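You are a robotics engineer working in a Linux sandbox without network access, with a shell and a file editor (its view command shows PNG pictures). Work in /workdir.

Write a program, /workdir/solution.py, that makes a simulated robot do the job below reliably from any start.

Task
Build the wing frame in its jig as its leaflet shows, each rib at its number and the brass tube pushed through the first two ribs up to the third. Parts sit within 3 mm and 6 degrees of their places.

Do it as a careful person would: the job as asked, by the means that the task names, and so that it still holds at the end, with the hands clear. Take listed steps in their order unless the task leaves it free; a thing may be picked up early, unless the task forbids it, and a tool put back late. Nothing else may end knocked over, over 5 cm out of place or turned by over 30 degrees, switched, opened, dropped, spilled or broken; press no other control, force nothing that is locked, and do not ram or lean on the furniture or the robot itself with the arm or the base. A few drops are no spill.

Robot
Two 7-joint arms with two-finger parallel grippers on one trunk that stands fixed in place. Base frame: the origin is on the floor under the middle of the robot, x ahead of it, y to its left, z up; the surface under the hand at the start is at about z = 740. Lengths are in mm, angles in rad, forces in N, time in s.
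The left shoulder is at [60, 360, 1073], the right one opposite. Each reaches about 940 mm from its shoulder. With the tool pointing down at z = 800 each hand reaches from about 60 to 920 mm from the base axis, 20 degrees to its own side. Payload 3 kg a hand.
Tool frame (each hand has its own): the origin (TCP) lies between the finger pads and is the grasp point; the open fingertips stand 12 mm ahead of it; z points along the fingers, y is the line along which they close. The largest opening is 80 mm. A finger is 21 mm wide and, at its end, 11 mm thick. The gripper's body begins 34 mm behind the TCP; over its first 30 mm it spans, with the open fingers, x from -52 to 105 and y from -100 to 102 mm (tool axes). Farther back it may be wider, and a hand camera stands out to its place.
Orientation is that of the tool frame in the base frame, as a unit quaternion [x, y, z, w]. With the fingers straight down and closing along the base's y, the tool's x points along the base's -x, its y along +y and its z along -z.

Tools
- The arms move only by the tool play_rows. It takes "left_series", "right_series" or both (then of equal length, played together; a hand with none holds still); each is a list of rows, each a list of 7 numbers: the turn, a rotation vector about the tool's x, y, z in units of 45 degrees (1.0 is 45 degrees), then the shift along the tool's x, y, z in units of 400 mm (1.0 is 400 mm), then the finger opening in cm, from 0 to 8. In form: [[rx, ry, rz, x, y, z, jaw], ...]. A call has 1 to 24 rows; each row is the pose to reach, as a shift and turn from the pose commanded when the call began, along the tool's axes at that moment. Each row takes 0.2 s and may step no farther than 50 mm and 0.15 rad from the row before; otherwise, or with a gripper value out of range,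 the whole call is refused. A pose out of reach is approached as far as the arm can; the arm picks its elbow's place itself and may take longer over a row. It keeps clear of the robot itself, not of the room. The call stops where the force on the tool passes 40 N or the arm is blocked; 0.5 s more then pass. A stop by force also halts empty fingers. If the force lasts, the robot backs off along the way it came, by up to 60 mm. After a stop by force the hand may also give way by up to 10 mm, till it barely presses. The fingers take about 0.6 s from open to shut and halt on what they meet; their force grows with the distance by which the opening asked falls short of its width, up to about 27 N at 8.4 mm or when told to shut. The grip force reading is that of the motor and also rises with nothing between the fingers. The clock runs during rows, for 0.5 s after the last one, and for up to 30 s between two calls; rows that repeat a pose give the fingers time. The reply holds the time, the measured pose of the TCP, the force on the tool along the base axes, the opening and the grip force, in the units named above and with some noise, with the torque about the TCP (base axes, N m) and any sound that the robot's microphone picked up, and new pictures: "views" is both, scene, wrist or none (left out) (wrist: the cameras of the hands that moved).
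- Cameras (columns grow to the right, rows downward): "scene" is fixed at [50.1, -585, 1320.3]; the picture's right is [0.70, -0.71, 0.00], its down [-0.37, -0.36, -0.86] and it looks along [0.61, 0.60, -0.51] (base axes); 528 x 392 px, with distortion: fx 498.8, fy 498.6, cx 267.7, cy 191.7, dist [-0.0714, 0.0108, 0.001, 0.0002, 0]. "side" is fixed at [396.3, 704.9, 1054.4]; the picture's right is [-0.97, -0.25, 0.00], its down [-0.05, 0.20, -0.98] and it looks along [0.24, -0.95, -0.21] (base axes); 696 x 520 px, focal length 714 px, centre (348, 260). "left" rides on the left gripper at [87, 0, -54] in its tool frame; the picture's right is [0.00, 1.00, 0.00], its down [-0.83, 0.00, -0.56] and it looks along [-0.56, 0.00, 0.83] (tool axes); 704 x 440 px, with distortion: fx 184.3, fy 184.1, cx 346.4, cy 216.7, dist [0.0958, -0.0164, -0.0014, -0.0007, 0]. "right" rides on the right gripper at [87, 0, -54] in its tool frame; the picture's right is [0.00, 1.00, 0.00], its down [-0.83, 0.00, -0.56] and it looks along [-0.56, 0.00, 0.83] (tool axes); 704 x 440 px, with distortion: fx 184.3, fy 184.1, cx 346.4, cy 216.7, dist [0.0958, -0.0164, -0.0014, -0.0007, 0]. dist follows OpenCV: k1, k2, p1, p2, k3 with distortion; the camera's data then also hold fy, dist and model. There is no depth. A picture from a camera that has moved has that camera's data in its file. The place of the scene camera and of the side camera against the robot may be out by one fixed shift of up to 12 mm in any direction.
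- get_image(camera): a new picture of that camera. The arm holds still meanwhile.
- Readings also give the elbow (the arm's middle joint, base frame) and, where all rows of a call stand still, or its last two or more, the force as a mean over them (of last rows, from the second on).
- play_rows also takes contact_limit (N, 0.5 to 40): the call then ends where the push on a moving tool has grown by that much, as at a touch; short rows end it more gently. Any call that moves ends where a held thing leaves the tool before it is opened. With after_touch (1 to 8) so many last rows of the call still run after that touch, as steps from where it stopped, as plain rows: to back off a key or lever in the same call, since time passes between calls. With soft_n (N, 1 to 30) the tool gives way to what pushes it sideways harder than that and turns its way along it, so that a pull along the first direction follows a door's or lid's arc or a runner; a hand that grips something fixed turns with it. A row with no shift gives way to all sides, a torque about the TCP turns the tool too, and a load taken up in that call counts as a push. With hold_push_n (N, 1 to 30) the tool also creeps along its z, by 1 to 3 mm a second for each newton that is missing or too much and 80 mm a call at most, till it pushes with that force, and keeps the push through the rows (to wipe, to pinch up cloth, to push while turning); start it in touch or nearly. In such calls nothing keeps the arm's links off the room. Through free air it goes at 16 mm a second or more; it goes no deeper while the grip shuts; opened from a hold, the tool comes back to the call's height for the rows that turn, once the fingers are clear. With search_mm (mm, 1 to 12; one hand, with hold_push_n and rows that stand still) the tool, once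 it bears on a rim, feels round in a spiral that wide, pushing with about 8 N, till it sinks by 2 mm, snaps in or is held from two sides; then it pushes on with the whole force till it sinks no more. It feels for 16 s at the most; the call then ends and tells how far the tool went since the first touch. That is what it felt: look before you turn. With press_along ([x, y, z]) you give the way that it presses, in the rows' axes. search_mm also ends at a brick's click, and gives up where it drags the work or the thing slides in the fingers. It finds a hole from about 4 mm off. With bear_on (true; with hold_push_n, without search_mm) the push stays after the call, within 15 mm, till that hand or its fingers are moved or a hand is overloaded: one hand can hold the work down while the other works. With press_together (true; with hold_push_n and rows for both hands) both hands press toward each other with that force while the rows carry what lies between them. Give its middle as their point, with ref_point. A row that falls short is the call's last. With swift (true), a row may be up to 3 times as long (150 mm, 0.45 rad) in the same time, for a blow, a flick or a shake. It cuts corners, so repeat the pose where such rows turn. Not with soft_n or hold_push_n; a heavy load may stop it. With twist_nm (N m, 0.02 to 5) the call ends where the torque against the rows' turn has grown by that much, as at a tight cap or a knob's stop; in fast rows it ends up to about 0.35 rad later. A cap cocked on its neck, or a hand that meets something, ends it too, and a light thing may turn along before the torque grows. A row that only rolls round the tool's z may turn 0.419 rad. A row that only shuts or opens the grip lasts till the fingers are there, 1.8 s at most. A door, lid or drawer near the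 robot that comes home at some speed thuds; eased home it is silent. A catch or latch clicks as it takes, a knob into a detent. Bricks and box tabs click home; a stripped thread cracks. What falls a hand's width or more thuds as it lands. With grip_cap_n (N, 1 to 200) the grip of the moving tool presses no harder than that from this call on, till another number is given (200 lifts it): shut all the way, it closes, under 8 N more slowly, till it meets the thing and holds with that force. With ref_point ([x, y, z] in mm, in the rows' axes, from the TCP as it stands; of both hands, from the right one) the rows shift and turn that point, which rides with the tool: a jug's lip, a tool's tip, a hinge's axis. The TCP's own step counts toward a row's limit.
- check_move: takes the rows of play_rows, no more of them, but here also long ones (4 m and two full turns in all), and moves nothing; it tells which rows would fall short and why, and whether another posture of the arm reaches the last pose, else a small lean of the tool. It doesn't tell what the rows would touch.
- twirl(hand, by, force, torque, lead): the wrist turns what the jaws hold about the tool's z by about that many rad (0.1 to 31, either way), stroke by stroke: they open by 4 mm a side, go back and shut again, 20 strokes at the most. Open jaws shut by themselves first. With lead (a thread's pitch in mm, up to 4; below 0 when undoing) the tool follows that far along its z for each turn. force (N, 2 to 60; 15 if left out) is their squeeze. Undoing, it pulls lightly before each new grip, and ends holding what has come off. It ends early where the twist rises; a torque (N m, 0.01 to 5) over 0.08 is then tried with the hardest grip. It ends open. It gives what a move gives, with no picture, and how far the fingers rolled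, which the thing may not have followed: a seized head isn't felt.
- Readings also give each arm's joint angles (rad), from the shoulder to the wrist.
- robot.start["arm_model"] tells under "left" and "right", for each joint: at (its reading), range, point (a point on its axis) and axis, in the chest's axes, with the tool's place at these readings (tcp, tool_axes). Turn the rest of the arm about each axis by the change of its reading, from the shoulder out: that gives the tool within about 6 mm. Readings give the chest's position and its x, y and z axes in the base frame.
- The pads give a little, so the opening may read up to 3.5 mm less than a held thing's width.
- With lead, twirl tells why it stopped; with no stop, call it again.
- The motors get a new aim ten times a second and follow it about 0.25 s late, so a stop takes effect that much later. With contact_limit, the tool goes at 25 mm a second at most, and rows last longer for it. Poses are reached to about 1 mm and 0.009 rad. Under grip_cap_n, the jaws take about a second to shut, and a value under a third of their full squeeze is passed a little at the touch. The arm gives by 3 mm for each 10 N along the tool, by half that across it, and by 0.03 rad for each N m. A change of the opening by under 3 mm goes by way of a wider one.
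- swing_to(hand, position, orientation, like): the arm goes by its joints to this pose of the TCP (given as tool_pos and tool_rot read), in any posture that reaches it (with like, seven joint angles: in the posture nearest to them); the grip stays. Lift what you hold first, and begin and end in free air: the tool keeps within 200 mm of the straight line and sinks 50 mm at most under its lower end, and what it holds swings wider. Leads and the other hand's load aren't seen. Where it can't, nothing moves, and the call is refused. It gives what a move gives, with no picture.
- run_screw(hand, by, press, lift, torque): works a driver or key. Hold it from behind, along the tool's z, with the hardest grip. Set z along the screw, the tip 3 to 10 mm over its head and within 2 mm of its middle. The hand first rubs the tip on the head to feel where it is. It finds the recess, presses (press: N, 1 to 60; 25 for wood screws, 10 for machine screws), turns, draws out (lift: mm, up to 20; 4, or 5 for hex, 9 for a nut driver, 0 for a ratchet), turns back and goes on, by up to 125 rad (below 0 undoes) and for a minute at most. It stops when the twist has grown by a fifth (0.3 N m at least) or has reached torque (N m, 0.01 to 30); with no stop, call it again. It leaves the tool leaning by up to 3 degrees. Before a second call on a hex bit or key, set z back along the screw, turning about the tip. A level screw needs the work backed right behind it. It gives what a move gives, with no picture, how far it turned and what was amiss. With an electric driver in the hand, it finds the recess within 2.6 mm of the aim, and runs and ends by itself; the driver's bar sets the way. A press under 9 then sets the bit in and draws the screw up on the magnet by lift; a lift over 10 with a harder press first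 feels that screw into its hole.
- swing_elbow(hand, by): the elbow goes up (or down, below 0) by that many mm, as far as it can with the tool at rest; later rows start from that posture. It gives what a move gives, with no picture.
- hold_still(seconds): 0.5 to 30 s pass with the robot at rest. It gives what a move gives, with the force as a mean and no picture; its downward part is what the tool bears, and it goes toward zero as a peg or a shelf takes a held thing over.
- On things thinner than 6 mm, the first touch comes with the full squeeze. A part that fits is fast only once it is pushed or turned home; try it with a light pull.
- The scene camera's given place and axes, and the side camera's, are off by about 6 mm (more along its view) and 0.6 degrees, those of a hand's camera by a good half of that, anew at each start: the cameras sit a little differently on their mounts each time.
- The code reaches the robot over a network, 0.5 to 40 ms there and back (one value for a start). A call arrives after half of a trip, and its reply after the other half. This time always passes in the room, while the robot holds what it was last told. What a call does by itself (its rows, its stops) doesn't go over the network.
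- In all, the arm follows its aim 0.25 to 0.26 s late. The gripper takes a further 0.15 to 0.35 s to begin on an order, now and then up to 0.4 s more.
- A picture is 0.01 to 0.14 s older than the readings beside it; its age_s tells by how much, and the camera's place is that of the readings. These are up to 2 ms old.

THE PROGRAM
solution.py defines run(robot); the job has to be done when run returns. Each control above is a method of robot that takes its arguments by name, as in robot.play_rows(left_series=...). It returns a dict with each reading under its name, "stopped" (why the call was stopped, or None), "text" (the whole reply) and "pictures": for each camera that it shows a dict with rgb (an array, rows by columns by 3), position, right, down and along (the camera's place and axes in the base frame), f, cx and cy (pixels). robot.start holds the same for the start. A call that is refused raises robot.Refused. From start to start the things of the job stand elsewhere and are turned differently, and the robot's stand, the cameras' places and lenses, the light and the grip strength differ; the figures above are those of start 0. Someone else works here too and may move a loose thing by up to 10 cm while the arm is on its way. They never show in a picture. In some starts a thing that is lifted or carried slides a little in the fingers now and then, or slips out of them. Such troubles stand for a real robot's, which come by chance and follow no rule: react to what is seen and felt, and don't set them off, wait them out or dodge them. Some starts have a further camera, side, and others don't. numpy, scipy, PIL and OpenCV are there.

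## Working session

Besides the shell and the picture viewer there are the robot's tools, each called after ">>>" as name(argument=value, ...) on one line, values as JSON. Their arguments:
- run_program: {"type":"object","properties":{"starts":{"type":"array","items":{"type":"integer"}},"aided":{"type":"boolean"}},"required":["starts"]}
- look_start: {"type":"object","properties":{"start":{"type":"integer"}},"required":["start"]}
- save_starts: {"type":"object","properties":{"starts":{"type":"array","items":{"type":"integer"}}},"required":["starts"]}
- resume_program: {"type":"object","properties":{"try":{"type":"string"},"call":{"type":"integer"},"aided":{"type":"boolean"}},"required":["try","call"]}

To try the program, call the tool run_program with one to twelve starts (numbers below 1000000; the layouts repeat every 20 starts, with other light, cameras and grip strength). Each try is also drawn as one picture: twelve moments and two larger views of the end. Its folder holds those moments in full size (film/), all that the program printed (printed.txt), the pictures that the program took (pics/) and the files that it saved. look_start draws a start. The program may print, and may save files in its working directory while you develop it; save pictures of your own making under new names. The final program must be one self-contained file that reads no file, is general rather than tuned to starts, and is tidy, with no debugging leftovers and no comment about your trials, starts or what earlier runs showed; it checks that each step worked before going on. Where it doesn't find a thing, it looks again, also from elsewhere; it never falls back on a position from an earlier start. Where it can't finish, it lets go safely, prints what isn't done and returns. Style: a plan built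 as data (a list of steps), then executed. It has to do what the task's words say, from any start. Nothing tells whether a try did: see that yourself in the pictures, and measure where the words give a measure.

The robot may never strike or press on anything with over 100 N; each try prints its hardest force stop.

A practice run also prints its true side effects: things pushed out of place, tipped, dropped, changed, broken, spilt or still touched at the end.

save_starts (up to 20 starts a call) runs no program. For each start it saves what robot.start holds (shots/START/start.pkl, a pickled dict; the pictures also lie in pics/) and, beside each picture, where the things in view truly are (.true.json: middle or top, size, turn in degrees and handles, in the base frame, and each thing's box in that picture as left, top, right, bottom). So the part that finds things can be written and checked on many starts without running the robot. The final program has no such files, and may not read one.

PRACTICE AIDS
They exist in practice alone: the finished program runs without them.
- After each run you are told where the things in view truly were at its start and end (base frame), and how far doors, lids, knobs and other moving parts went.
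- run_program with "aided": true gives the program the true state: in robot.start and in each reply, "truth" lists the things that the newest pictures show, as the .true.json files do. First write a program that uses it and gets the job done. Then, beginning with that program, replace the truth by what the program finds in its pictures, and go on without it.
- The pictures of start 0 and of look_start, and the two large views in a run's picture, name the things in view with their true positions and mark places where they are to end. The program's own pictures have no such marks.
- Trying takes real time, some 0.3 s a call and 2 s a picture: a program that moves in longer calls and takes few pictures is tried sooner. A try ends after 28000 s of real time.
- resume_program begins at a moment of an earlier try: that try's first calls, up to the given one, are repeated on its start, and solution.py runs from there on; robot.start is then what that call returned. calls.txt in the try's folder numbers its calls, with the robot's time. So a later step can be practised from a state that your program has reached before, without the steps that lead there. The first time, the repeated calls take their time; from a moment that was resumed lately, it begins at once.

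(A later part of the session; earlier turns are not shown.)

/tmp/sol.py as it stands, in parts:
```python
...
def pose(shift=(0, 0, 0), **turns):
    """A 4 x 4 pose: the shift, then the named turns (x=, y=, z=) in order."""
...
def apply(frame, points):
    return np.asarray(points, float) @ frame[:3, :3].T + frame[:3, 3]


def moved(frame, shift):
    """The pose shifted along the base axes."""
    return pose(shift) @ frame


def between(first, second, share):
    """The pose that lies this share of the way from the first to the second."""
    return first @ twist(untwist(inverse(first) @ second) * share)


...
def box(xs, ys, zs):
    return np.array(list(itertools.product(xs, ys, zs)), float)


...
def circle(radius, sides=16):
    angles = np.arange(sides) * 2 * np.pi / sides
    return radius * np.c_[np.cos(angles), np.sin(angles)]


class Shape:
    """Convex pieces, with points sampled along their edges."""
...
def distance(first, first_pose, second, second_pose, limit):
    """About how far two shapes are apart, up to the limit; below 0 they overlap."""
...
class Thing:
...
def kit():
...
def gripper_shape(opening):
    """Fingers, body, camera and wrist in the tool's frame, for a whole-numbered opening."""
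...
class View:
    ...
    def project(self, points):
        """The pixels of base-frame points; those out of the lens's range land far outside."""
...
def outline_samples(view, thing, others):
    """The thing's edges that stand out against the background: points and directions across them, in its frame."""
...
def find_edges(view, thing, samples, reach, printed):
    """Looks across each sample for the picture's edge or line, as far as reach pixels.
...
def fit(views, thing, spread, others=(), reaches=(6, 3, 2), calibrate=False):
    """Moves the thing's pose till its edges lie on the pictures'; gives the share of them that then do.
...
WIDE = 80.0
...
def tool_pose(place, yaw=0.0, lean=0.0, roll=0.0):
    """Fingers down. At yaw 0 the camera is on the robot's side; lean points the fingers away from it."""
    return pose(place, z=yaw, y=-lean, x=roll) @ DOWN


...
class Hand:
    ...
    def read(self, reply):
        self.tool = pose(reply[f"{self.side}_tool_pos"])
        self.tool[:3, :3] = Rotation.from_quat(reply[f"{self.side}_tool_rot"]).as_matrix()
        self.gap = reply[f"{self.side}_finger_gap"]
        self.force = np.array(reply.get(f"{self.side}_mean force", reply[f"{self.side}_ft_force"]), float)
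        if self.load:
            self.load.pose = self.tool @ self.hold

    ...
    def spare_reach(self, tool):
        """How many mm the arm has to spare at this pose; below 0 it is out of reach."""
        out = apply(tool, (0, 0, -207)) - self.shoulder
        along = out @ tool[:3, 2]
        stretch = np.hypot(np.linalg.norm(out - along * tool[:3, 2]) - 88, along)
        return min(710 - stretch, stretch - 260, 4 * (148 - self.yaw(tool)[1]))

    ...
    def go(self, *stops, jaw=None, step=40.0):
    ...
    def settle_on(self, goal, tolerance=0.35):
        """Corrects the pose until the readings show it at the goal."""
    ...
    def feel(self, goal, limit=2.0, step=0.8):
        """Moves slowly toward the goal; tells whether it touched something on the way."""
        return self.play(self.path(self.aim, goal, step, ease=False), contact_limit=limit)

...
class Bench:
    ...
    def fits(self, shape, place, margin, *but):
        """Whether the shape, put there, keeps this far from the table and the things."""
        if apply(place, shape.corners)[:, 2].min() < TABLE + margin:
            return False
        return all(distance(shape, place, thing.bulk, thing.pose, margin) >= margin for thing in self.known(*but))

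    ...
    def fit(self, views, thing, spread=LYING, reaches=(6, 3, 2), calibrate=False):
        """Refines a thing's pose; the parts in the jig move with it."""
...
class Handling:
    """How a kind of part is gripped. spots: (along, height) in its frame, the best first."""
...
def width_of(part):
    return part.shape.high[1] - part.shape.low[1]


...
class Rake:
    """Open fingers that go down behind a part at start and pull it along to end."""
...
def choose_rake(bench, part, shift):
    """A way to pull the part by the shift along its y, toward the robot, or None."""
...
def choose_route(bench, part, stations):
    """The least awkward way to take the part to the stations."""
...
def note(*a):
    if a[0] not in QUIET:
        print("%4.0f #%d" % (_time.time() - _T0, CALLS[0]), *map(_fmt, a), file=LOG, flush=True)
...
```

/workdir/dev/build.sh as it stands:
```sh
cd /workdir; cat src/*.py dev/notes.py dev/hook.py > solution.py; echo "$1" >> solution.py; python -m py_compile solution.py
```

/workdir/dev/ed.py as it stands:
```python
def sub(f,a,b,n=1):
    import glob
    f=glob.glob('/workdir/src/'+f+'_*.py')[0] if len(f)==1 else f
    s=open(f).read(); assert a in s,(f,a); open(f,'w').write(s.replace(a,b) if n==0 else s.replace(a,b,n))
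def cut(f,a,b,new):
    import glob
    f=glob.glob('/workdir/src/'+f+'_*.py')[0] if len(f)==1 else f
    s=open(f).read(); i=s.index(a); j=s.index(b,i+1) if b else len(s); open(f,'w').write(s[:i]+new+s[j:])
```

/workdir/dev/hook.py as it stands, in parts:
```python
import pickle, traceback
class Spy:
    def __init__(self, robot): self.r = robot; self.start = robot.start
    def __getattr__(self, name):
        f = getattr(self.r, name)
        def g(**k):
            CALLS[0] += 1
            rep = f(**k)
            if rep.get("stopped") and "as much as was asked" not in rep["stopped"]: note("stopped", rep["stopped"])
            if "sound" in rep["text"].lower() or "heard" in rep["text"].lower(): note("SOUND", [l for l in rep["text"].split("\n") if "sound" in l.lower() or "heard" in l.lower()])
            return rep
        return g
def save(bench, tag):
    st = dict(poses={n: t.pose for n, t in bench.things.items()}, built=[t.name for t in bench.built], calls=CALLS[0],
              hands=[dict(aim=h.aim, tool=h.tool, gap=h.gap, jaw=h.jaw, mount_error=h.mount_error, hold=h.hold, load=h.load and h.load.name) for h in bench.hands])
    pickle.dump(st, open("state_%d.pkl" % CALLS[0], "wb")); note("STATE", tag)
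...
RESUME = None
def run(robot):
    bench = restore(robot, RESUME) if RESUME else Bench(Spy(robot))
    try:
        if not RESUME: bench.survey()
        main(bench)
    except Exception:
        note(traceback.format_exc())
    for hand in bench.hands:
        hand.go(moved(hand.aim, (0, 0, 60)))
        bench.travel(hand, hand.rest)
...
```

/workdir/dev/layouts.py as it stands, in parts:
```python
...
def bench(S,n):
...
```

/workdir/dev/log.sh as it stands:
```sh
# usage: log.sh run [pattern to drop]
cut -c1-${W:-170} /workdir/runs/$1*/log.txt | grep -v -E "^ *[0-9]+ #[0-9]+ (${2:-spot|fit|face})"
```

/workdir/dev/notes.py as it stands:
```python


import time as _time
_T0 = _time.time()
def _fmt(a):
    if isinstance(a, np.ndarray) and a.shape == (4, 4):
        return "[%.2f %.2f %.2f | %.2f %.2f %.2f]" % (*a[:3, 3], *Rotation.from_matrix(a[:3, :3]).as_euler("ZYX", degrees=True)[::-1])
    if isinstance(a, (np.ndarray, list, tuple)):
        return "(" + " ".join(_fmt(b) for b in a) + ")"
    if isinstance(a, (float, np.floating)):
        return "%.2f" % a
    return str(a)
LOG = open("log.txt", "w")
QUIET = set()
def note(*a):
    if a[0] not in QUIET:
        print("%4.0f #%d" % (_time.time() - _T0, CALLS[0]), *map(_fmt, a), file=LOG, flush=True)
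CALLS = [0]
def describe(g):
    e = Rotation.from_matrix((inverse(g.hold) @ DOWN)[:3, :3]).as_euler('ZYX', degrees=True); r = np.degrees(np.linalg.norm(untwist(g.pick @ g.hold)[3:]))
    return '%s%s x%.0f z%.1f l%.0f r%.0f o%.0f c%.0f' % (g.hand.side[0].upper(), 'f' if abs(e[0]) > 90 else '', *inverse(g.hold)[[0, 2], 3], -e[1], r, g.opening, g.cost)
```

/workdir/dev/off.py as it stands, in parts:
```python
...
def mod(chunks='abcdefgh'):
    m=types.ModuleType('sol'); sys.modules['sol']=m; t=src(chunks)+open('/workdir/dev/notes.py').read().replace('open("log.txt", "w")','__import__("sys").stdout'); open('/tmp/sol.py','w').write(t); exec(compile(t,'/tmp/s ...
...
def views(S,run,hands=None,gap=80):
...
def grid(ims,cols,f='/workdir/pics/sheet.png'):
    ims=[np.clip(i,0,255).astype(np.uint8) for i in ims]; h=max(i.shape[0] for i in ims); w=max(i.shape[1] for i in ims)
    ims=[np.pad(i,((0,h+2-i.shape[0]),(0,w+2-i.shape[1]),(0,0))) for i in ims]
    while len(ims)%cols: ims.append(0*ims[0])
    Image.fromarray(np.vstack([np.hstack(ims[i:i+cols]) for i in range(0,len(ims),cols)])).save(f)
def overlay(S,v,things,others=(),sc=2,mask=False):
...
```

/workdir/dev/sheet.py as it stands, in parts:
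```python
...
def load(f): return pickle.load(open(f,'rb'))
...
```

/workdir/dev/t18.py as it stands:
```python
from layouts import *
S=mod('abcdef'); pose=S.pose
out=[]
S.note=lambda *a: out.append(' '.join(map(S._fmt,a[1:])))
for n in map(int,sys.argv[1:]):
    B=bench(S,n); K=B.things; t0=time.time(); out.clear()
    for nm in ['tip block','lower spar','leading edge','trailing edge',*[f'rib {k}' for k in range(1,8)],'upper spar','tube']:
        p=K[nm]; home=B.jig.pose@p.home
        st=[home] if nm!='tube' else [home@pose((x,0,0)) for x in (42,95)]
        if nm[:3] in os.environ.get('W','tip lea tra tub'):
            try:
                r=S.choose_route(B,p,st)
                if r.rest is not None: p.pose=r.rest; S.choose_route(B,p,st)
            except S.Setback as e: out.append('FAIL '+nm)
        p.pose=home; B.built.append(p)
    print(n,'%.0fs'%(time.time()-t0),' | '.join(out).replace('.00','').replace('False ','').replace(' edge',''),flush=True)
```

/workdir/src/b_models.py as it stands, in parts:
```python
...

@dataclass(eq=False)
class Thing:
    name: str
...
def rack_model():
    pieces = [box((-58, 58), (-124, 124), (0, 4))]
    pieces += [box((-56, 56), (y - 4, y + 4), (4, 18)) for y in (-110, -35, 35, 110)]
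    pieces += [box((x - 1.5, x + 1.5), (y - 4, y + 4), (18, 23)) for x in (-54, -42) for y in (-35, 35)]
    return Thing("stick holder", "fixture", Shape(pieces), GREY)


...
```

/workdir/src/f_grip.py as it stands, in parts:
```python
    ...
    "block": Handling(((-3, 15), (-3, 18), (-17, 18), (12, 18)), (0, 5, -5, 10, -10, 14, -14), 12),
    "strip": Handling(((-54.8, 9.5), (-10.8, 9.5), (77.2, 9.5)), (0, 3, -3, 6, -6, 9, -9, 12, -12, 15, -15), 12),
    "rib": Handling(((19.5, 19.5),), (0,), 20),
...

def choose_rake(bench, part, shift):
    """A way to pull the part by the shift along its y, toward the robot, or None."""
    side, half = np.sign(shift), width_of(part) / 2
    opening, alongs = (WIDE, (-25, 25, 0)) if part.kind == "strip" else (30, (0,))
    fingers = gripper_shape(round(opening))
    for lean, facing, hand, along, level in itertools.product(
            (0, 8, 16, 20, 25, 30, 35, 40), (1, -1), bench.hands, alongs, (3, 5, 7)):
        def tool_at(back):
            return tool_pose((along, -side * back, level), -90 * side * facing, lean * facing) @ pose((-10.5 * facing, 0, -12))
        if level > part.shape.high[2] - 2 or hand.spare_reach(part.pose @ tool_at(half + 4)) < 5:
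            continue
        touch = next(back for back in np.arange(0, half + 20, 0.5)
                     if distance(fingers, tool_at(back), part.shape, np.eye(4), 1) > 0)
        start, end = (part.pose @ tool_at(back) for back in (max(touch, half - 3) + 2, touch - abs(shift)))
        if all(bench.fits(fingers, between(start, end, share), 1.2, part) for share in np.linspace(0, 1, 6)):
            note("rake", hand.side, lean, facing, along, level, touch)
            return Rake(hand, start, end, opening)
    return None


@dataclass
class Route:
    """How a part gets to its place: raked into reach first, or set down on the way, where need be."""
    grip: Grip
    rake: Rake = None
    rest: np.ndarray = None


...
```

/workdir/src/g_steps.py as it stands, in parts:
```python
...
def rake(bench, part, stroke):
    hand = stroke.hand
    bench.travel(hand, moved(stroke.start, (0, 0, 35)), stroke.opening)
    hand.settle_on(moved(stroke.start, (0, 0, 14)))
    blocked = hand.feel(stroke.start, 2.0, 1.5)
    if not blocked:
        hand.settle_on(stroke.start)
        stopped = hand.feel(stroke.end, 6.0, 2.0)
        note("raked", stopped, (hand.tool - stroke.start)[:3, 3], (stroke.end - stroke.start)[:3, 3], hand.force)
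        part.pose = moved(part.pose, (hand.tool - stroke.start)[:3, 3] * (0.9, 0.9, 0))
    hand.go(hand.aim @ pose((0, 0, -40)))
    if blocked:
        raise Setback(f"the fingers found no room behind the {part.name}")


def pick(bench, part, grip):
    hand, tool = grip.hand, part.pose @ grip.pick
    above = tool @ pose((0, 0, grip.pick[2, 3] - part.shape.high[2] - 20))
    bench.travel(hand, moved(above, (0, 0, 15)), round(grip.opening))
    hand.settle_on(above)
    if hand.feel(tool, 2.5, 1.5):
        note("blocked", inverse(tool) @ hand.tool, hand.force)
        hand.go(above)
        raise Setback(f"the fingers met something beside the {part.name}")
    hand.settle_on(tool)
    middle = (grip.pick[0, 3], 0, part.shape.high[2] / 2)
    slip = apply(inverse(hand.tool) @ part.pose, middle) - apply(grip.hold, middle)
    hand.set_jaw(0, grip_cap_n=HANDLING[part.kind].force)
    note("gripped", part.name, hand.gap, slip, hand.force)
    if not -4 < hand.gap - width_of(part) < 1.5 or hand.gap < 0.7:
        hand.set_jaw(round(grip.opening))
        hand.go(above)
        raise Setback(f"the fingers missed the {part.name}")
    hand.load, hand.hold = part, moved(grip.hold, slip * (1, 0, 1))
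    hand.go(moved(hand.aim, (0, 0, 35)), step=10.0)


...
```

```bash
cd /workdir; sh dev/log.sh 019 'spot|face|press' | sed -n '/STATE lay trail/,$p' | head -40; sh dev/log.sh 016 'spot|face|press' | head -24
```

```text
 256 #208 STATE lay trailing edge
 262 #208 rake right 16 1 25 3 4.00
 262 #208 route trailing edge 29.90 44 False R x-55 z9.5 l0 r9 o20 c20
 270 #215 fit trailing edge 3 0.99 [772.84 -220.73 757.96 | -0.00 -0.00 90.06] moved [-0.24 -0.31 -0.22 | -0.00 -0.00 0.02]
 270 #215 fit stick holder 3 0.87 [724.14 -221.93 740.00 | -0.00 -0.00 0.07] moved [-0.23 -0.12 -0.00 | -0.00 -0.00 0.02]
 276 #215 rake right 20 1 -25 3 4.50
 276 #215 route trailing edge 34.07 44 False R x-55 z9.5 l0 r9 o19 c24
 288 #232 raked True (-25.33 0.02 0.97) (-46.50 -0.05 -0.00) (-0.10 -0.50 2.00)
 294 #233 rake right 0 1 -25 3 4.00
 294 #233 route trailing edge 38.87 20 False R x77 z9.5 l0 r9 o19 c30
 302 #239 fit trailing edge 3 0.98 [754.74 -220.39 758.11 | -0.00 -0.00 89.67] moved [0.32 -4.69 0.15 | -0.00 -0.00 -0.39]
 302 #239 fit stick holder 3 0.49 [724.74 -223.99 740.00 | -0.00 0.00 0.18] moved [0.60 -2.06 0.00 | 0.00 0.00 0.11]
 307 #239 rake right 0 1 -25 3 4.00
 307 #239 route trailing edge 39.27 28 False R x77 z9.5 l0 r9 o19 c30
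 320 #258 raked True (-30.69 0.09 1.29) (-31.00 0.18 -0.00) (-0.40 0.00 1.50)
 323 #259 route trailing edge 23.87 0 False R x-55 z9.5 l0 r9 o19 c24
 330 #265 fit trailing edge 3 0.98 [734.92 -220.28 758.26 | -0.01 -0.00 89.35] moved [0.08 -7.81 0.14 | -0.00 0.00 -0.32]
 331 #265 fit stick holder 3 0.55 [725.00 -221.31 740.00 | -0.00 -0.00 -0.05] moved [0.27 2.68 0.00 | -0.00 -0.00 -0.22]
 331 #265 fit upper spar 3 0.96 [699.75 -220.03 758.89 | -0.00 0.00 89.96] moved [0.29 -0.15 -0.18 | -0.00 0.00 -0.00]
 334 #265 rake right 0 1 -25 3 4.00
 334 #265 route trailing edge 34.10 8 False R x77 z9.5 l0 r9 o20 c26
 345 #282 raked False (-11.43 0.97 1.24) (-11.00 0.12 -0.00) (0.30 0.00 0.70)
 347 #283 Traceback (most recent call last):
  File "solution.py", line 1218, in run
    main(bench)
    ~~~~^^^^^^^
  File "solution.py", line 1231, in main
    save(bench, "lay " + name); (fit_tube if name == "tube" else lay)(bench, part)
                                ~~~~~~~~~~~~~~~~~~~~~~~~~~~~~~~~~~~~~^^^^^^^^^^^^^
  File "solution.py", line 1159, in lay
    hand = fetch(bench, part, [bench.home(part)])
  File "solution.py", line 1146, in fetch
    study(bench, part, choose_route(bench, part, stations))
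                       ~~~~~~~~~~~~^^^^^^^^^^^^^^^^^^^^^^^
  File "solution.py", line 975, in choose_route
    raise Setback(f"there is no room to grip the {part.name}")
<run_path>.Setback: there is no room to grip the trailing edge

 100 #223 STATE lay trailing edge
 108 #223 rake right 16 1 25 3 3.50
 108 #223 route trailing edge 29.80 36 False R x-55 z9.5 l0 r15 o22 c20
 117 #230 fit trailing edge 3 0.99 [772.54 -220.75 758.13 | -0.01 -0.00 89.97] moved [-0.00 0.19 0.19 | -0.00 -0.00 -0.01]
 117 #230 fit stick holder 3 0.87 [723.95 -221.79 740.00 | -0.00 -0.00 -0.03] moved [-0.25 -0.08 -0.00 | -0.00 -0.00 -0.02]
 124 #230 rake right 16 1 -25 3 3.50
 124 #230 route trailing edge 29.80 36 False R x-55 z9.5 l0 r15 o22 c20
 137 #243 raked False (-39.01 0.36 1.04) (-39.50 0.02 -0.00) (0.40 -0.50 2.10)
 141 #244 route trailing edge 20.00 0 False R x-55 z9.5 l0 r15 o22 c20
 149 #250 fit trailing edge 3 0.99 [743.02 -220.76 758.09 | -0.01 -0.01 88.68] moved [-0.33 -5.58 -0.05 | -0.00 -0.00 -1.28]
 149 #250 fit stick holder 3 0.49 [724.63 -221.67 740.00 | -0.00 -0.00 -0.09] moved [0.69 0.12 -0.00 | -0.00 -0.00 -0.06]
 152 #250 rake right 0 1 -25 3 3.50
 152 #250 route trailing edge 30.50 8 False R x-55 z9.5 l0 r12 o20 c22
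 163 #267 raked False (-11.33 0.26 1.11) (-11.50 0.26 -0.00) (-0.30 -1.50 1.10)
 166 #268 route trailing edge 22.10 0 False R x-55 z9.5 l0 r12 o20 c22
 172 #274 fit trailing edge 3 0.99 [741.02 -221.03 758.15 | -0.01 -0.01 88.54] moved [-0.31 -8.21 0.06 | -0.00 -0.00 -0.14]
 173 #274 fit stick holder 3 0.52 [724.57 -221.54 740.00 | -0.00 -0.00 -0.08] moved [-0.06 0.14 -0.00 | -0.00 -0.00 0.01]
 176 #274 route trailing edge 24.50 0 False R x-55 z9.5 l0 r15 o21 c24
 185 #291 gripped trailing edge 14.80 (-0.04 0.10 0.81) (-0.21 -0.03 -0.34)
 187 #292 STATE seat trailing edge
 191 #295 fit jig 1 0.93 [538.14 -220.56 754.28 | -0.05 -0.00 -0.01] moved [-0.11 0.04 -0.01 | -0.01 -0.01 0.04]
 191 #295 fit trailing edge 1 0.93 [589.44 -202.99 796.91 | -0.09 -0.30 82.20] moved [-0.05 0.38 -2.30 | -0.01 -0.38 0.07]
 195 #302 above [-0.51 0.48 9.65 | -0.08 0.03 -0.09]
 197 #304 poke 0 0 [-0.74 0.43 2.40 | 0.10 -0.12 0.07] (-0.50 0.40 4.38)
```

```bash
cd /workdir/dev; ls ../runs/019_start2/*.pkl; ls ../runs/019_start2/pics | grep png | tail -12 | tr '\n' ' '; cat > t22.py <<'E'
from off import *
S=mod('abcde'); pose=S.pose
st=pickle.load(open('/workdir/runs/019_start2/state_208.pkl','rb'))
hands={s:types.SimpleNamespace(side=s,gap=80,tool=None,mount_error=h['mount_error']) for s,h in zip(('right','left'),st['hands'])}
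V=views(S,'/workdir/runs/019_start2',hands)
K=S.kit()
for n,p in st['poses'].items(): K[n].pose=p
K['trailing edge'].pose=pose((734.92,-220.28,758.2),z=89.35)
K['stick holder'].pose=pose((724.6,-220.4,740))
grid([overlay(S,v,[K['stick holder']],list(K.values()),sc=2)[:640,300:1100] for v in V[-4:]],2)
E
python t22.py
```

```text
../runs/019_start2/state_109.pkl
../runs/019_start2/state_129.pkl
../runs/019_start2/state_144.pkl
../runs/019_start2/state_188.pkl
../runs/019_start2/state_208.pkl
../runs/019_start2/state_43.pkl
../runs/019_start2/state_94.pkl
224_right.png 240_right.png 242_right.png 245_right.png 247_right.png 250_right.png 271_right.png 274_right.png 276_right.png 299_right.png 301_right.png 303_right.png 
```

View /workdir/pics/sheet.png

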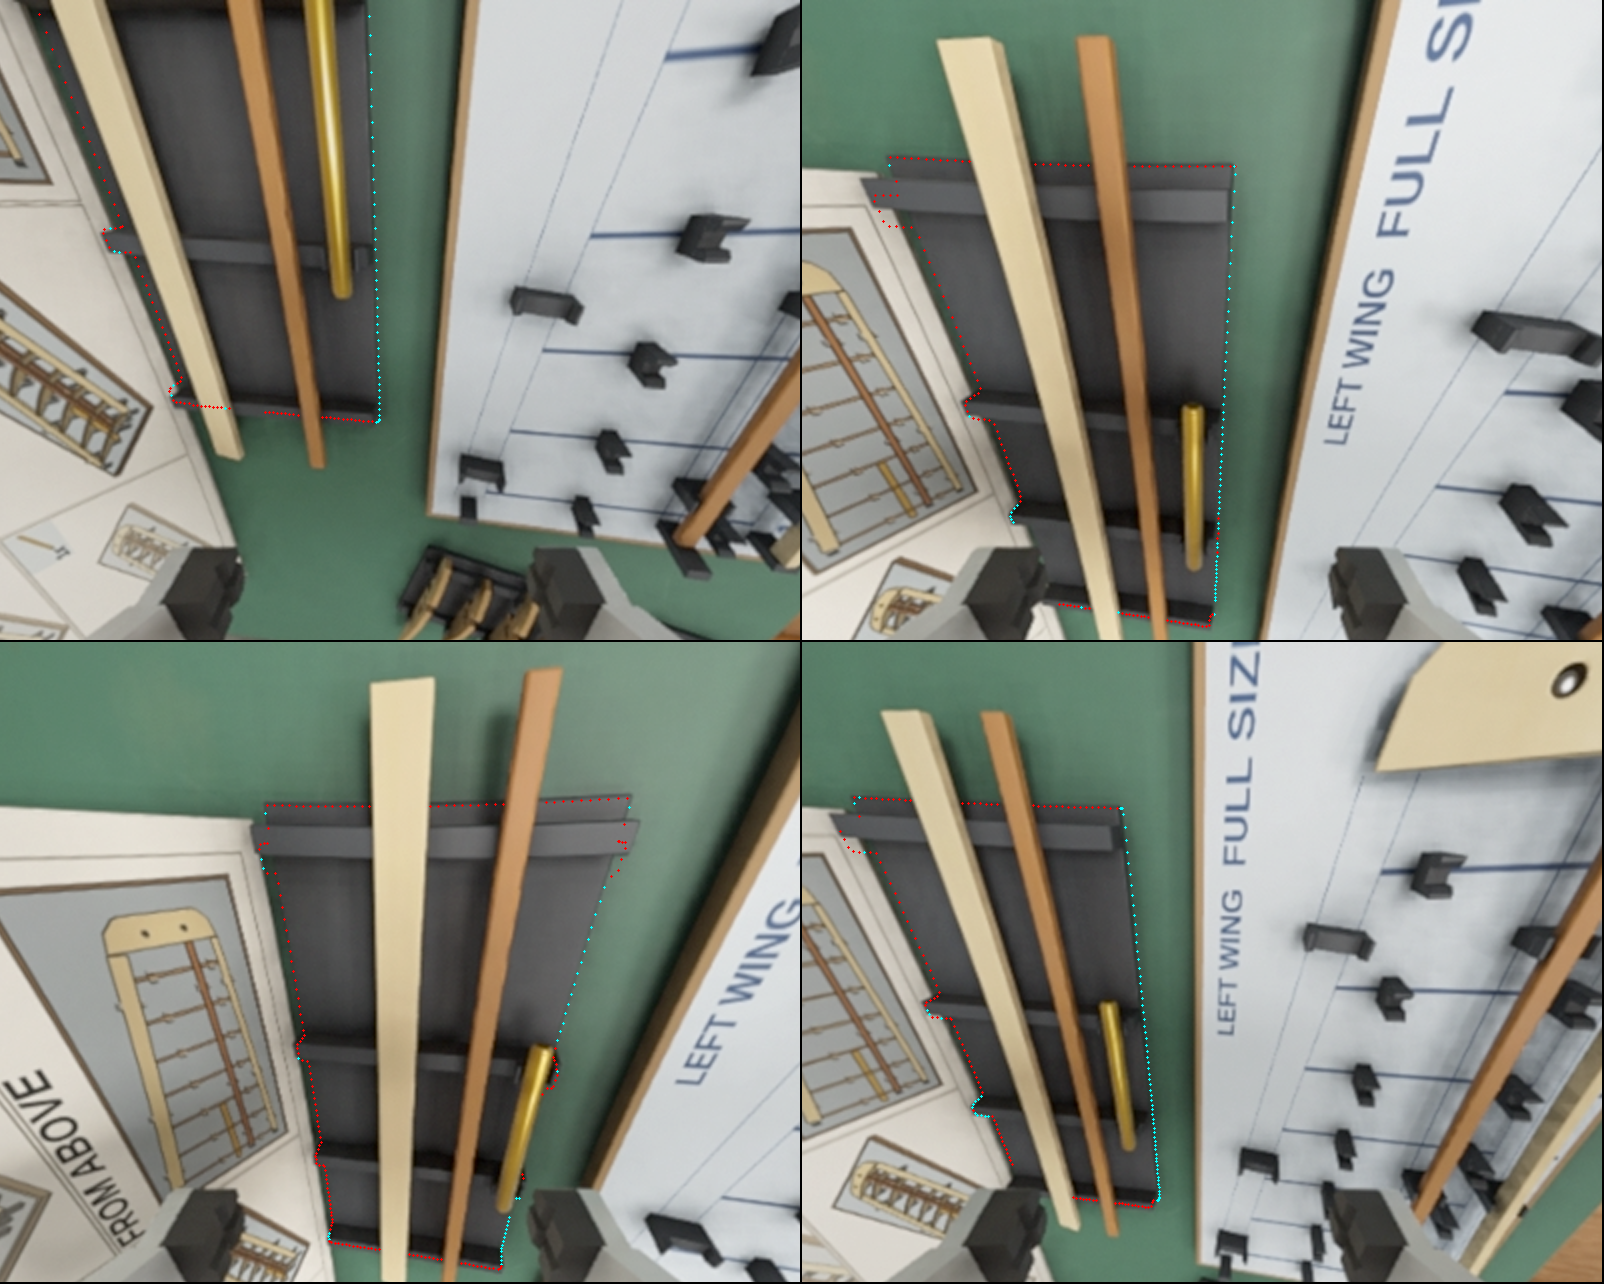

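```bash
cd /workdir/dev; cat > t23.py <<'E'
from off import *
S=mod('abcde'); pose=S.pose; box=S.box
st=pickle.load(open('/workdir/runs/019_start2/state_208.pkl','rb'))
hands={s:types.SimpleNamespace(side=s,gap=80,tool=None,mount_error=h['mount_error']) for s,h in zip(('right','left'),st['hands'])}
V=views(S,'/workdir/runs/019_start2',hands)[-3:]
K=S.kit()
for n,p in st['poses'].items(): K[n].pose=p
K['trailing edge'].pose=pose((734.92,-220.28,758.2),z=89.35)
O=[t for t in K.values() if t.name!='stick holder']
P=dict(x0=-58,x1=60,y0=-126,y1=126,h=4,bx0=-57,bx1=58,b0=-112,b1=-35,b2=35,b3=112,w=4)
def mk(P):
    pcs=[box((P['x0'],P['x1']),(P['y0'],P['y1']),(0,P['h']))]+[box((P['bx0'],P['bx1']),(P[b]-P['w'],P[b]+P['w']),(P['h'],18)) for b in('b0','b1','b2','b3')]
    return S.Thing('r','fixture',S.Shape(pcs,1.5),S.GREY,pose=pose((724.5,-220.4,740)))
def score(P):
    t=mk(P); tot=n=0
    for v in V:
        p,px,nr,g=S.find_edges(v,t,S.outline_samples(v,t,O),4,False); m=np.sum((px-v.project(S.apply(t.pose,p)))*nr,1)
        tot+=np.sum(g*np.exp(-m*m/2/.7**2)); n+=len(p)
    return tot/n
best=score(P)
for d in (2,1,1,.5):
    for k in P:
        for s in (d,-d):
            Q=dict(P); Q[k]+=s; sc=score(Q)
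            if sc>best: best,P=sc,Q
    print(best,P,flush=True)
t=mk(P); grid([overlay(S,v,[t],O,sc=2)[:640,300:1100] for v in V[:2]],2)
E
python t23.py
```

```text
0.6395249860508007 {'x0': -58, 'x1': 62, 'y0': -124, 'y1': 124, 'h': 6, 'bx0': -57, 'bx1': 58, 'b0': -114, 'b1': -37, 'b2': 35, 'b3': 114, 'w': 4}
0.7847804861573563 {'x0': -58, 'x1': 62, 'y0': -125, 'y1': 125, 'h': 6, 'bx0': -57, 'bx1': 57, 'b0': -115, 'b1': -36, 'b2': 35, 'b3': 114, 'w': 4}
0.812448168333428 {'x0': -57, 'x1': 62, 'y0': -125, 'y1': 125, 'h': 6, 'bx0': -57, 'bx1': 58, 'b0': -115, 'b1': -36, 'b2': 36, 'b3': 114, 'w': 4}
0.8522915237518519 {'x0': -57.5, 'x1': 62, 'y0': -125, 'y1': 125, 'h': 6, 'bx0': -57.5, 'bx1': 57.5, 'b0': -115, 'b1': -36, 'b2': 35.5, 'b3': 114, 'w': 4}
```

```bash
cd /workdir/dev; python - <<'E'
from ed import *
sub('b','''    pieces = [box((-58, 58), (-124, 124), (0, 4))]
    pieces += [box((-56, 56), (y - 4, y + 4), (4, 18)) for y in (-110, -35, 35, 110)]
''','''    pieces = [box((-57.5, 61.5), (-125, 125), (0, 6))]
    pieces += [box((-57.5, 57.5), (y - 4, y + 4), (6, 18)) for y in (-114.5, -35.5, 35.5, 114.5)]
''')
sub('b','for x in (-54, -42) for y in (-35, 35)]','for x in (-54, -42) for y in (-35.5, 35.5)]')
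E
cat > t24.py <<'E'
exec(open('t22.py').read().split('grid(')[0])
r=K['stick holder']; print(S.fit(V[-3:],r,S.STANDING,[t for t in K.values() if t is not r]),r.pose[:3,3])
ims=[]
for v,c in ((V[-3],(535,245)),(V[-2],(415,240)),(V[-1],(305,230)),(V[-4],(315,130))):
    im=cv2.resize((255*(v.rgb/255.)**0.55).astype(np.uint8),None,fx=6,fy=6,interpolation=cv2.INTER_CUBIC)
    cx,cy=v.project(S.apply(r.pose,(-48,-35 if v is not V[-4] else 35,20)))*6
    for p in r.shape.points:
        if p[2]>17 and p[0]<-35:
            u=v.project(S.apply(r.pose,p)); cv2.circle(im,tuple(np.round((u+.5)*6-.5).astype(int)),1,(255,0,0),-1)
    ims.append(im[max(0,int(cy)-200):int(cy)+200,int(cx)-200:int(cx)+200])
grid(ims,4)
E
python t24.py
```

```text
0.9266211604095563 [ 724.74 -220.34  740.  ]
```

View /workdir/pics/sheet.png

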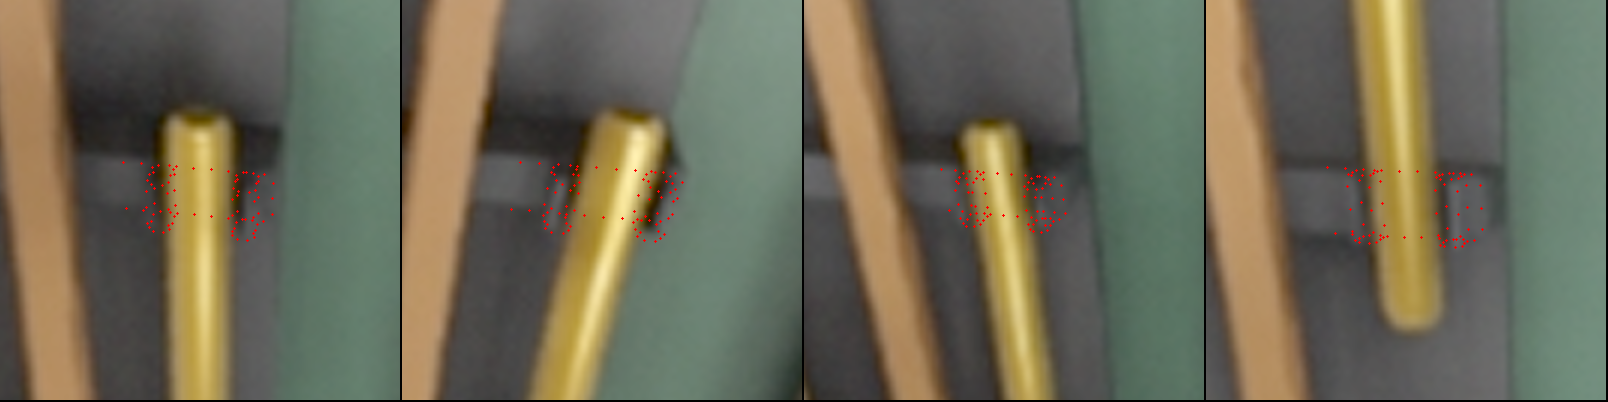

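```bash
cd /workdir/dev; python - <<'E'
from ed import *
cut('f','def choose_rake(','@dataclass\nclass Route','''def choose_rake(bench, part, shift):
    """A way to pull the part by the shift along its y, or None.

    Where the fingers cannot get behind the part, they drag it by its top for a short way first.
    """
    side, half = np.sign(shift), width_of(part) / 2
    opening, alongs = (WIDE, (-25, 25, 0)) if part.kind == "strip" else (30, (0,))
    fingers = gripper_shape(round(opening))
    for behind, lean, facing, hand, along, level in itertools.product(
            (True, False), (0, 8, 16, 20, 25, 30), (1, -1), bench.hands, alongs, (-1, 3, 5, 7)):
        def tool_at(back):
            return tool_pose((along, -side * back, level), -90 * side * facing, lean * facing) @ pose((-10.9 * facing, 0, -12))
        if level > part.shape.high[2] - 2 or hand.spare_reach(part.pose @ tool_at(half + 4)) < 5:
            continue
        touch = next(back for back in np.arange(half + 8, -half, -0.5)
                     if distance(fingers, tool_at(back - 0.5), part.shape, np.eye(4), 1) <= 0)
        if behind and touch < 0.7 * half:
            continue
        stroke = abs(shift) if behind else min(abs(shift), 22)
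        start, end = (part.pose @ tool_at(back) for back in (max(touch, half - 3) + 2, touch - stroke))
        if all(bench.fits(fingers, between(start, end, share), 1.2, part) for share in np.linspace(0, 1, 6)):
            note("rake", hand.side, behind, lean, facing, along, level, touch)
            return Rake(hand, start, end, opening)
    return None


''')
sub('g','def pick(','''def make_room(bench, part):
    """Pulls a strip toward the front of the stick holder as far as there is room."""
    toward = -np.sign(part.pose[0, 1])
    free = list(itertools.takewhile(
        lambda shift: bench.fits(part.shape, part.pose @ pose((0, toward * shift, 1.5)), 1, part), range(14)))
    stroke = choose_rake(bench, part, toward * (free[-1] - 1)) if len(free) > 6 else None
    if stroke:
        rake(bench, part, stroke)


def pick(''')
sub('/workdir/dev/hook.py','''        save(bench, "lay " + name);''','''        if name == "trailing edge": make_room(bench, bench.things["upper spar"])
        save(bench, "lay " + name);''')
sub('/workdir/dev/t18.py','''        if nm[:3] in''','''        if nm=='trailing edge': K['upper spar'].pose=K['upper spar'].pose@pose((0,10,0))
        if nm[:3] in''')
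sub('/workdir/dev/t18.py','''                if r.rest is not None''','''                if r.rake and nm=='trailing edge': p.pose=p.pose@pose((0,12,0)); S.choose_route(B,p,st)
                if r.rest is not None''')
sub('f','"strip": Handling(((-54.8, 9.5), (-10.8, 9.5), (77.2, 9.5)), (0, 3, -3, 6, -6, 9, -9, 12, -12, 15, -15), 12)','"strip": Handling(((-54.8, 9.5), (-10.8, 9.5), (77.2, 9.5)), (0, 3, -3, 6, -6, 9, -9, 12, -12, 15, -15), 20)')
E
W='lea tra upp' python t18.py 2 5 0 | cut -c1-900; cd ..; sh dev/build.sh 'NAMES=["tip block","lower spar","leading edge","trailing edge"]+[f"rib {k}" for k in range(1,8)]+["upper spar","tube"]'
```

```text
2 20s right True 0 1 -25 7 4 | leading 24.20 20 R x-55 z9.5 l0 r9 o15 c15 | right 20 1 -25 3 3.50 | trailing 23.40 52 R x-55 z9.5 l0 r6 o22 c13 | right True 8 1 -25 -1 8.50 | trailing 22.80 40 R x-55 z9.5 l0 r6 o22 c13 | upper spar 9.33 0 R x77 z9.5 l0 r0 o20 c9
5 14s right True 0 1 -25 7 4 | leading 21.80 20 R x-55 z9.5 l0 r6 o14 c13 | right 8 1 -25 3 3.50 | trailing 18.53 48 R x-55 z9.5 l0 r6 o29 c8 | right True 8 1 -25 -1 8.50 | trailing 17.93 36 R x-55 z9.5 l0 r6 o29 c8 | upper spar 9.33 0 R x77 z9.5 l0 r0 o20 c9
0 14s right True 0 1 -25 7 4 | leading 24.20 20 R x-55 z9.5 l0 r9 o15 c15 | right 20 1 -25 3 3.50 | trailing 23.40 52 R x-55 z9.5 l0 r6 o22 c13 | right True 8 1 -25 -1 8.50 | trailing 22.80 40 R x-55 z9.5 l0 r6 o22 c13 | upper spar 9.33 0 R x77 z9.5 l0 r0 o20 c9
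```

>>> run_program(starts=[2], aided=true)

```text
start 2: the program ran to its end; ended at 451 s after 252 calls; force stops 0; side effects: none; picture: runs/020_start2/film.png
truly, at the start (base frame, mm): wing jig middle [539.0, -220.0, 763.0], turned -90.0 degrees; first rib middle [542.0, 94.0, 762.0], turned -16.0 degrees; second rib middle [634.0, 66.0, 762.0], turned -16.0 degrees; third rib middle [479.0, 107.0, 762.0], turned -16.0 degrees; fourth rib middle [571.0, 79.0, 762.0], turned -16.0 degrees; fifth rib middle [447.0, 112.0, 762.0], turned -16.0 degrees; sixth rib middle [601.0, 67.0, 762.0], turned -16.0 degrees; seventh rib middle [508.0, 91.0, 762.0], turned -16.0 degrees; spruce spar middle [700.0, -220.0, 761.0], turned -90.0 degrees; spruce spar middle [723.0, -220.0, 761.0], turned -90.0 degrees; balsa leading edge middle [746.0, -220.0, 763.0], turned -90.0 degrees; balsa trailing edge middle [773.0, -220.0, 761.0], turned -90.0 degrees; brass joiner tube middle [677.0, -220.0, 762.0], turned -90.0 degrees; balsa tip block middle [721.0, 39.0, 750.0], turned -15.0 degrees; rib holder middle [538.0, 79.0, 749.0], turned -16.0 degrees; brass nose weight middle [480.0, -520.0, 752.0], turned -90.0 degrees
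truly, at the end (base frame, mm): wing jig middle [539.0, -220.0, 763.0], turned -90.0 degrees; first rib middle [542.0, 94.0, 762.0], turned -16.0 degrees; second rib middle [634.0, 66.0, 762.0], turned -16.0 degrees; third rib middle [479.0, 107.0, 762.0], turned -16.0 degrees; fourth rib middle [571.0, 79.0, 762.0], turned -16.0 degrees; fifth rib middle [447.0, 112.0, 762.0], turned -16.0 degrees; sixth rib middle [601.0, 67.0, 762.0], turned -16.0 degrees; seventh rib middle [508.0, 91.0, 762.0], turned -16.0 degrees; spruce spar middle [690.0, -220.0, 761.0], turned -90.0 degrees; spruce spar middle [505.0, -203.0, 770.0], turned -90.0 degrees; balsa leading edge middle [470.0, -203.0, 772.0], turned -87.0 degrees; balsa trailing edge middle [773.0, -220.0, 761.0], turned -90.0 degrees; brass joiner tube middle [677.0, -220.0, 762.0], turned -90.0 degrees; balsa tip block middle [525.0, -366.0, 777.0], turned -90.0 degrees; brass nose weight middle [480.0, -520.0, 752.0], turned -90.0 degrees; brown mailer right back ear middle [454.0, 430.0, 741.0], turned to 0.0 degrees (shut 90.0, open 0.0)
truly, parts that move: brown mailer right back ear turns from 90 (shut) to 0 (open) degrees: 0 at the start, 0 to 0 on the way, 0 at the end; brown mailer right outer wall turns from 90 (shut) to 0 (open) degrees: -0 at the start, -0 to -0 on the way, -0 at the end; brown mailer back wall turns from 90 (shut) to 0 (open) degrees: -0 at the start, -0 to -0 on the way, -0 at the end
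```

```bash
cd /workdir; sh dev/log.sh 020 'spot|face|press|fit (rib h|stick|jig|[a-z ]* [2-9] |rib . [2-9] )|STATE|above|rake |route' | tail -110
```

```text
  51 #43 mount right [2.13 -0.12 -1.54 | -0.11 -0.03 -0.13]
  51 #43 mount left [1.93 -2.86 -7.31 | -0.23 0.32 -0.20]
  92 #70 raked False (-21.10 5.19 -0.50) (-21.28 5.58 -0.00) (0.40 0.10 -0.40)
 113 #90 gripped tip block 29.70 (-0.09 0.12 -0.22) (0.02 -0.04 0.48)
 120 #94 fit tip block 1 0.93 [524.64 -365.03 798.84 | 0.22 -0.45 0.50] moved [0.02 -0.08 -0.89 | 0.10 -0.33 0.15]
 129 #104 poke 0 0 [-0.25 0.05 0.71 | -0.23 -0.00 0.01] (-0.38 -0.07 4.51)
 135 #110 PLACED tip block 0.95 [-0.28 -0.11 -0.02 | 0.03 0.23 0.42]
 153 #125 gripped lower spar 7.30 (0.08 0.22 -0.58) (-0.15 0.02 0.01)
 159 #129 fit lower spar 1 0.92 [503.98 -203.12 797.41 | -0.25 -0.08 90.26] moved [-0.00 0.10 -0.24 | -0.01 -0.32 0.09]
 168 #141 poke 0 0 [0.22 0.12 -0.05 | -0.00 0.11 0.12] (-0.64 0.34 4.73)
 175 #147 PLACED lower spar 0.97 [-1.24 0.48 0.81 | -0.01 -0.25 0.04]
 205 #170 raked False (-21.00 -0.19 1.04) (-22.00 -0.01 0.00) (0.40 0.50 0.20)
 228 #194 gripped leading edge 7.10 (0.33 0.06 -0.14) (-0.16 -0.17 0.07)
 235 #198 fit leading edge 1 0.92 [470.38 -203.15 799.20 | 0.32 0.14 92.52] moved [-0.14 0.19 0.30 | -0.01 -0.01 0.01]
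 242 #206 poke 0 0 [0.75 0.22 -0.33 | -0.26 -0.11 0.11] (-0.70 -0.33 4.07)
 248 #212 PLACED leading edge 0.98 [0.84 0.63 0.46 | 2.30 -0.10 -0.00]
 259 #230 raked False (-12.40 -1.45 0.48) (-12.00 0.00 -0.00) (0.10 1.10 -0.10)
 291 #247 Traceback (most recent call last):
  File "solution.py", line 1234, in run
    main(bench)
    ~~~~^^^^^^^
  File "solution.py", line 1248, in main
    save(bench, "lay " + name); (fit_tube if name == "tube" else lay)(bench, part)
                                ~~~~~~~~~~~~~~~~~~~~~~~~~~~~~~~~~~~~~^^^^^^^^^^^^^
  File "solution.py", line 1175, in lay
    hand = fetch(bench, part, [bench.home(part)])
  File "solution.py", line 1165, in fetch
    rake(bench, part, route.rake)
    ~~~~^^^^^^^^^^^^^^^^^^^^^^^^^
  File "solution.py", line 1019, in rake
    raise Setback(f"the fingers found no room behind the {part.name}")
<run_path>.Setback: the fingers found no room behind the trailing edge
```

```bash
cd /workdir; sh dev/log.sh 020 'spot|face|press' | sed -n '/PLACED leading/,$p' | head -16; sed -n 236,250p runs/020_start2/calls.txt
```

```text
 248 #212 PLACED leading edge 0.98 [0.84 0.63 0.46 | 2.30 -0.10 -0.00]
 248 #212 rake right True 0 1 -25 -1 4.00
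 259 #230 raked False (-12.40 -1.45 0.48) (-12.00 0.00 -0.00) (0.10 1.10 -0.10)
 260 #231 STATE lay trailing edge
 266 #231 rake right False 20 1 -25 3 3.50
 266 #231 route trailing edge 20.40 52 False R x-55 z9.5 l0 r6 o25 c10
 275 #237 fit trailing edge 3 0.99 [772.71 -220.66 758.18 | -0.00 -0.00 90.09] moved [-0.09 0.03 0.29 | -0.00 -0.00 0.01]
 275 #237 fit stick holder 3 0.92 [724.51 -220.64 740.00 | 0.00 -0.00 -0.00] moved [0.26 -0.07 -0.00 | 0.00 -0.00 -0.07]
 282 #237 rake right False 20 1 -25 3 3.50
 282 #237 route trailing edge 20.40 52 False R x-55 z9.5 l0 r6 o25 c10
 291 #247 Traceback (most recent call last):
  File "solution.py", line 1234, in run
    main(bench)
    ~~~~^^^^^^^
  File "solution.py", line 1248, in main
    save(bench, "lay " + name); (fit_tube if name == "tube" else lay)(bench, part)
236 417.3 s play_rows
237 417.3 s get_image
238 429.2 s play_rows
239 431.1 s play_rows
240 431.9 s play_rows
241 432.6 s play_rows
242 433.3 s play_rows
243 434.1 s play_rows
244 434.8 s play_rows
245 435.5 s play_rows
246 438.4 s play_rows
247 440.2 s play_rows
248 442.1 s play_rows
249 442.9 s play_rows
250 447.0 s play_rows
```

```bash
cd /workdir/dev; python - <<'E'
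import json,glob
f=sorted(glob.glob('/workdir/shots/*/pics/*right.true.json'))[:1]; print(f); print(open(f[0]).read()[:900])
from ed import *
cut('g','    blocked = hand.feel(stroke.start','    hand.go(hand.aim @ pose((0, 0, -40)))','''    touched = hand.feel(stroke.start, 2.0, 1.5)
    blocked = touched and (hand.tool - stroke.start)[2, 3] > 2.5
    note("behind", touched, (hand.tool - stroke.start)[:3, 3], hand.force)
    if not touched:
        hand.settle_on(stroke.start)
    if not blocked:
        stopped = hand.feel(moved(stroke.end, (0, 0, (hand.aim - stroke.start)[2, 3])), 6.0, 2.0)
        note("raked", stopped, (hand.tool - stroke.start)[:3, 3], (stroke.end - stroke.start)[:3, 3], hand.force)
        part.pose = moved(part.pose, (hand.tool - stroke.start)[:3, 3] * (0.8, 0.8, 0))
''')
E
```

```text
['/workdir/shots/0/pics/000_right.true.json']
{"time_s": 0.0, "things": [{"name": "wing jig", "centre": [575.0, -191.0, 763.0], "size": [374.0, 192.0, 47.0], "yaw": -83.0, "tilt": 0, "foot_top_z": [740.0, 787.0], "box": [335, 100, 589, 229]}, {"name": "first rib", "centre": [638.0, 94.0, 762.0], "size": [4.0, 132.0, 20.0], "yaw": -6.0, "tilt": 0, "foot_top_z": [752.0, 772.0], "box": [545, 203, 619, 213]}, {"name": "second rib", "centre": [733.0, 83.0, 762.0], "size": [4.0, 124.0, 20.0], "yaw": -6.0, "tilt": 0, "foot_top_z": [752.0, 772.0], "box": [516, 240, 576, 250]}, {"name": "third rib", "centre": [574.0, 97.0, 762.0], "size": [4.0, 116.0, 20.0], "yaw": -6.0, "tilt": 0, "foot_top_z": [752.0, 772.0], "box": [575, 172, 646, 182]}, {"name": "fourth rib", "centre": [669.0, 85.0, 762.0], "size": [4.0, 108.0, 20.0], "yaw": -6.0, "tilt": 0, "foot_top_z": [752.0, 772.0], "box": [537, 217, 595, 226]}, {"name": "fifth rib", "centre": [542.
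```

```bash
cd /workdir/dev; python - <<'E'
from ed import *
H='/workdir/dev/hook.py'
sub(H,'''            return rep
''','''            if rep.get("truth") and name == "get_image": watch(rep["truth"])
            return rep
''')
sub(H,'class Spy:','''SEEN = {}; BENCH = []
ALIAS = {"wing jig": "jig", "brass joiner tube": "tube", **{o + " rib": f"rib {k + 1}" for k, o in enumerate("first second third fourth fifth sixth seventh".split())}}
def watch(truth):
    truth = truth["things"] if isinstance(truth, dict) else truth
    B = BENCH[0]
    for t in truth:
        if "centre" not in t: continue
        name = ALIAS.get(t["name"], t["name"].replace("balsa ", "")); c = np.array(t["centre"], float)
        mid = lambda th: apply(th.pose, (th.shape.low + th.shape.high) / 2)
        if name == "spruce spar":
            if B.things["lower spar"].pose is None: continue
            name = min(("lower spar", "upper spar"), key=lambda n: np.linalg.norm(mid(B.things[n]) - c))
        th = B.things.get(name); old = SEEN.get(name); new = np.r_[c, t.get("yaw", 0), t.get("tilt", 0)]
        held = any(h.load is th for h in B.hands) and th is not None
        if held: note("T-held", name, (c - mid(th)) @ th.pose[:3, :3], new[3:])
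        elif old is not None and (np.linalg.norm(old[:3] - c) > 2.5 or abs(old[4] - new[4]) > 2): note("T-moved", name, old, new)
        else:
            if old is not None: continue
        SEEN[name] = new
class Spy:''')
sub(H,'''    try:
        if not RESUME''','''    BENCH.append(bench)
    try:
        if not RESUME''')
E
cd ..; sh dev/build.sh 'NAMES=["tip block","lower spar","leading edge","trailing edge"]+[f"rib {k}" for k in range(1,8)]+["upper spar","tube"]; RESUME="/workdir/runs/020_start2/state_231.pkl"'
```

```text
(no output)
```

>>> resume_program(try="020_start2", call=231, aided=true)

```text
start 2: the program ran to its end; ended at 1104 s after 473 calls; force stops 0; side effects: none; picture: runs/021_start2/film.png
truly, at the start (base frame, mm): wing jig middle [539.0, -220.0, 763.0], turned -90.0 degrees; first rib middle [542.0, 94.0, 762.0], turned -16.0 degrees; second rib middle [634.0, 66.0, 762.0], turned -16.0 degrees; third rib middle [479.0, 107.0, 762.0], turned -16.0 degrees; fourth rib middle [571.0, 79.0, 762.0], turned -16.0 degrees; fifth rib middle [447.0, 112.0, 762.0], turned -16.0 degrees; sixth rib middle [601.0, 67.0, 762.0], turned -16.0 degrees; seventh rib middle [508.0, 91.0, 762.0], turned -16.0 degrees; spruce spar middle [700.0, -220.0, 761.0], turned -90.0 degrees; spruce spar middle [723.0, -220.0, 761.0], turned -90.0 degrees; balsa leading edge middle [746.0, -220.0, 763.0], turned -90.0 degrees; balsa trailing edge middle [773.0, -220.0, 761.0], turned -90.0 degrees; brass joiner tube middle [677.0, -220.0, 762.0], turned -90.0 degrees; balsa tip block middle [721.0, 39.0, 750.0], turned -15.0 degrees; rib holder middle [538.0, 79.0, 749.0], turned -16.0 degrees; brass nose weight middle [480.0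, -520.0, 752.0], turned -90.0 degrees
truly, at the end (base frame, mm): wing jig middle [539.0, -220.0, 763.0], turned -90.0 degrees; first rib middle [535.0, -60.0, 777.0], turned -90.0 degrees; second rib middle [533.0, -104.0, 777.0], turned -90.0 degrees; third rib middle [531.0, -148.0, 777.0], turned -90.0 degrees; fourth rib middle [529.0, -193.0, 777.0], turned -90.0 degrees; fifth rib middle [527.0, -236.0, 777.0], turned -90.0 degrees; sixth rib middle [525.0, -280.0, 777.0], turned -90.0 degrees; seventh rib middle [523.0, -324.0, 777.0], turned -90.0 degrees; spruce spar middle [505.0, -203.0, 784.0], turned -90.0 degrees; spruce spar middle [505.0, -203.0, 770.0], turned -90.0 degrees; balsa leading edge middle [470.0, -203.0, 772.0], turned -87.0 degrees; balsa trailing edge middle [590.0, -203.0, 770.0], turned -98.0 degrees; brass joiner tube middle [527.0, -96.0, 775.0], turned -90.0 degrees; balsa tip block middle [526.0, -366.0, 777.0], turned -90.0 degrees; brass nose weight middle [480.0, -520.0, 752.0], turned -90.0 degrees; brown mailer right back ear middle [454.0, 430.0, 741.0], turned to 0.0 degrees (shut 90.0, open 0.0)
truly, parts that move: brown mailer right back ear turns from 90 (shut) to 0 (open) degrees: 0 at the start, 0 to 0 on the way, 0 at the end; brown mailer right outer wall turns from 90 (shut) to 0 (open) degrees: -0 at the start, -0 to -0 on the way, -0 at the end; brown mailer back wall turns from 90 (shut) to 0 (open) degrees: -0 at the start, -0 to -0 on the way, -0 at the end
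```

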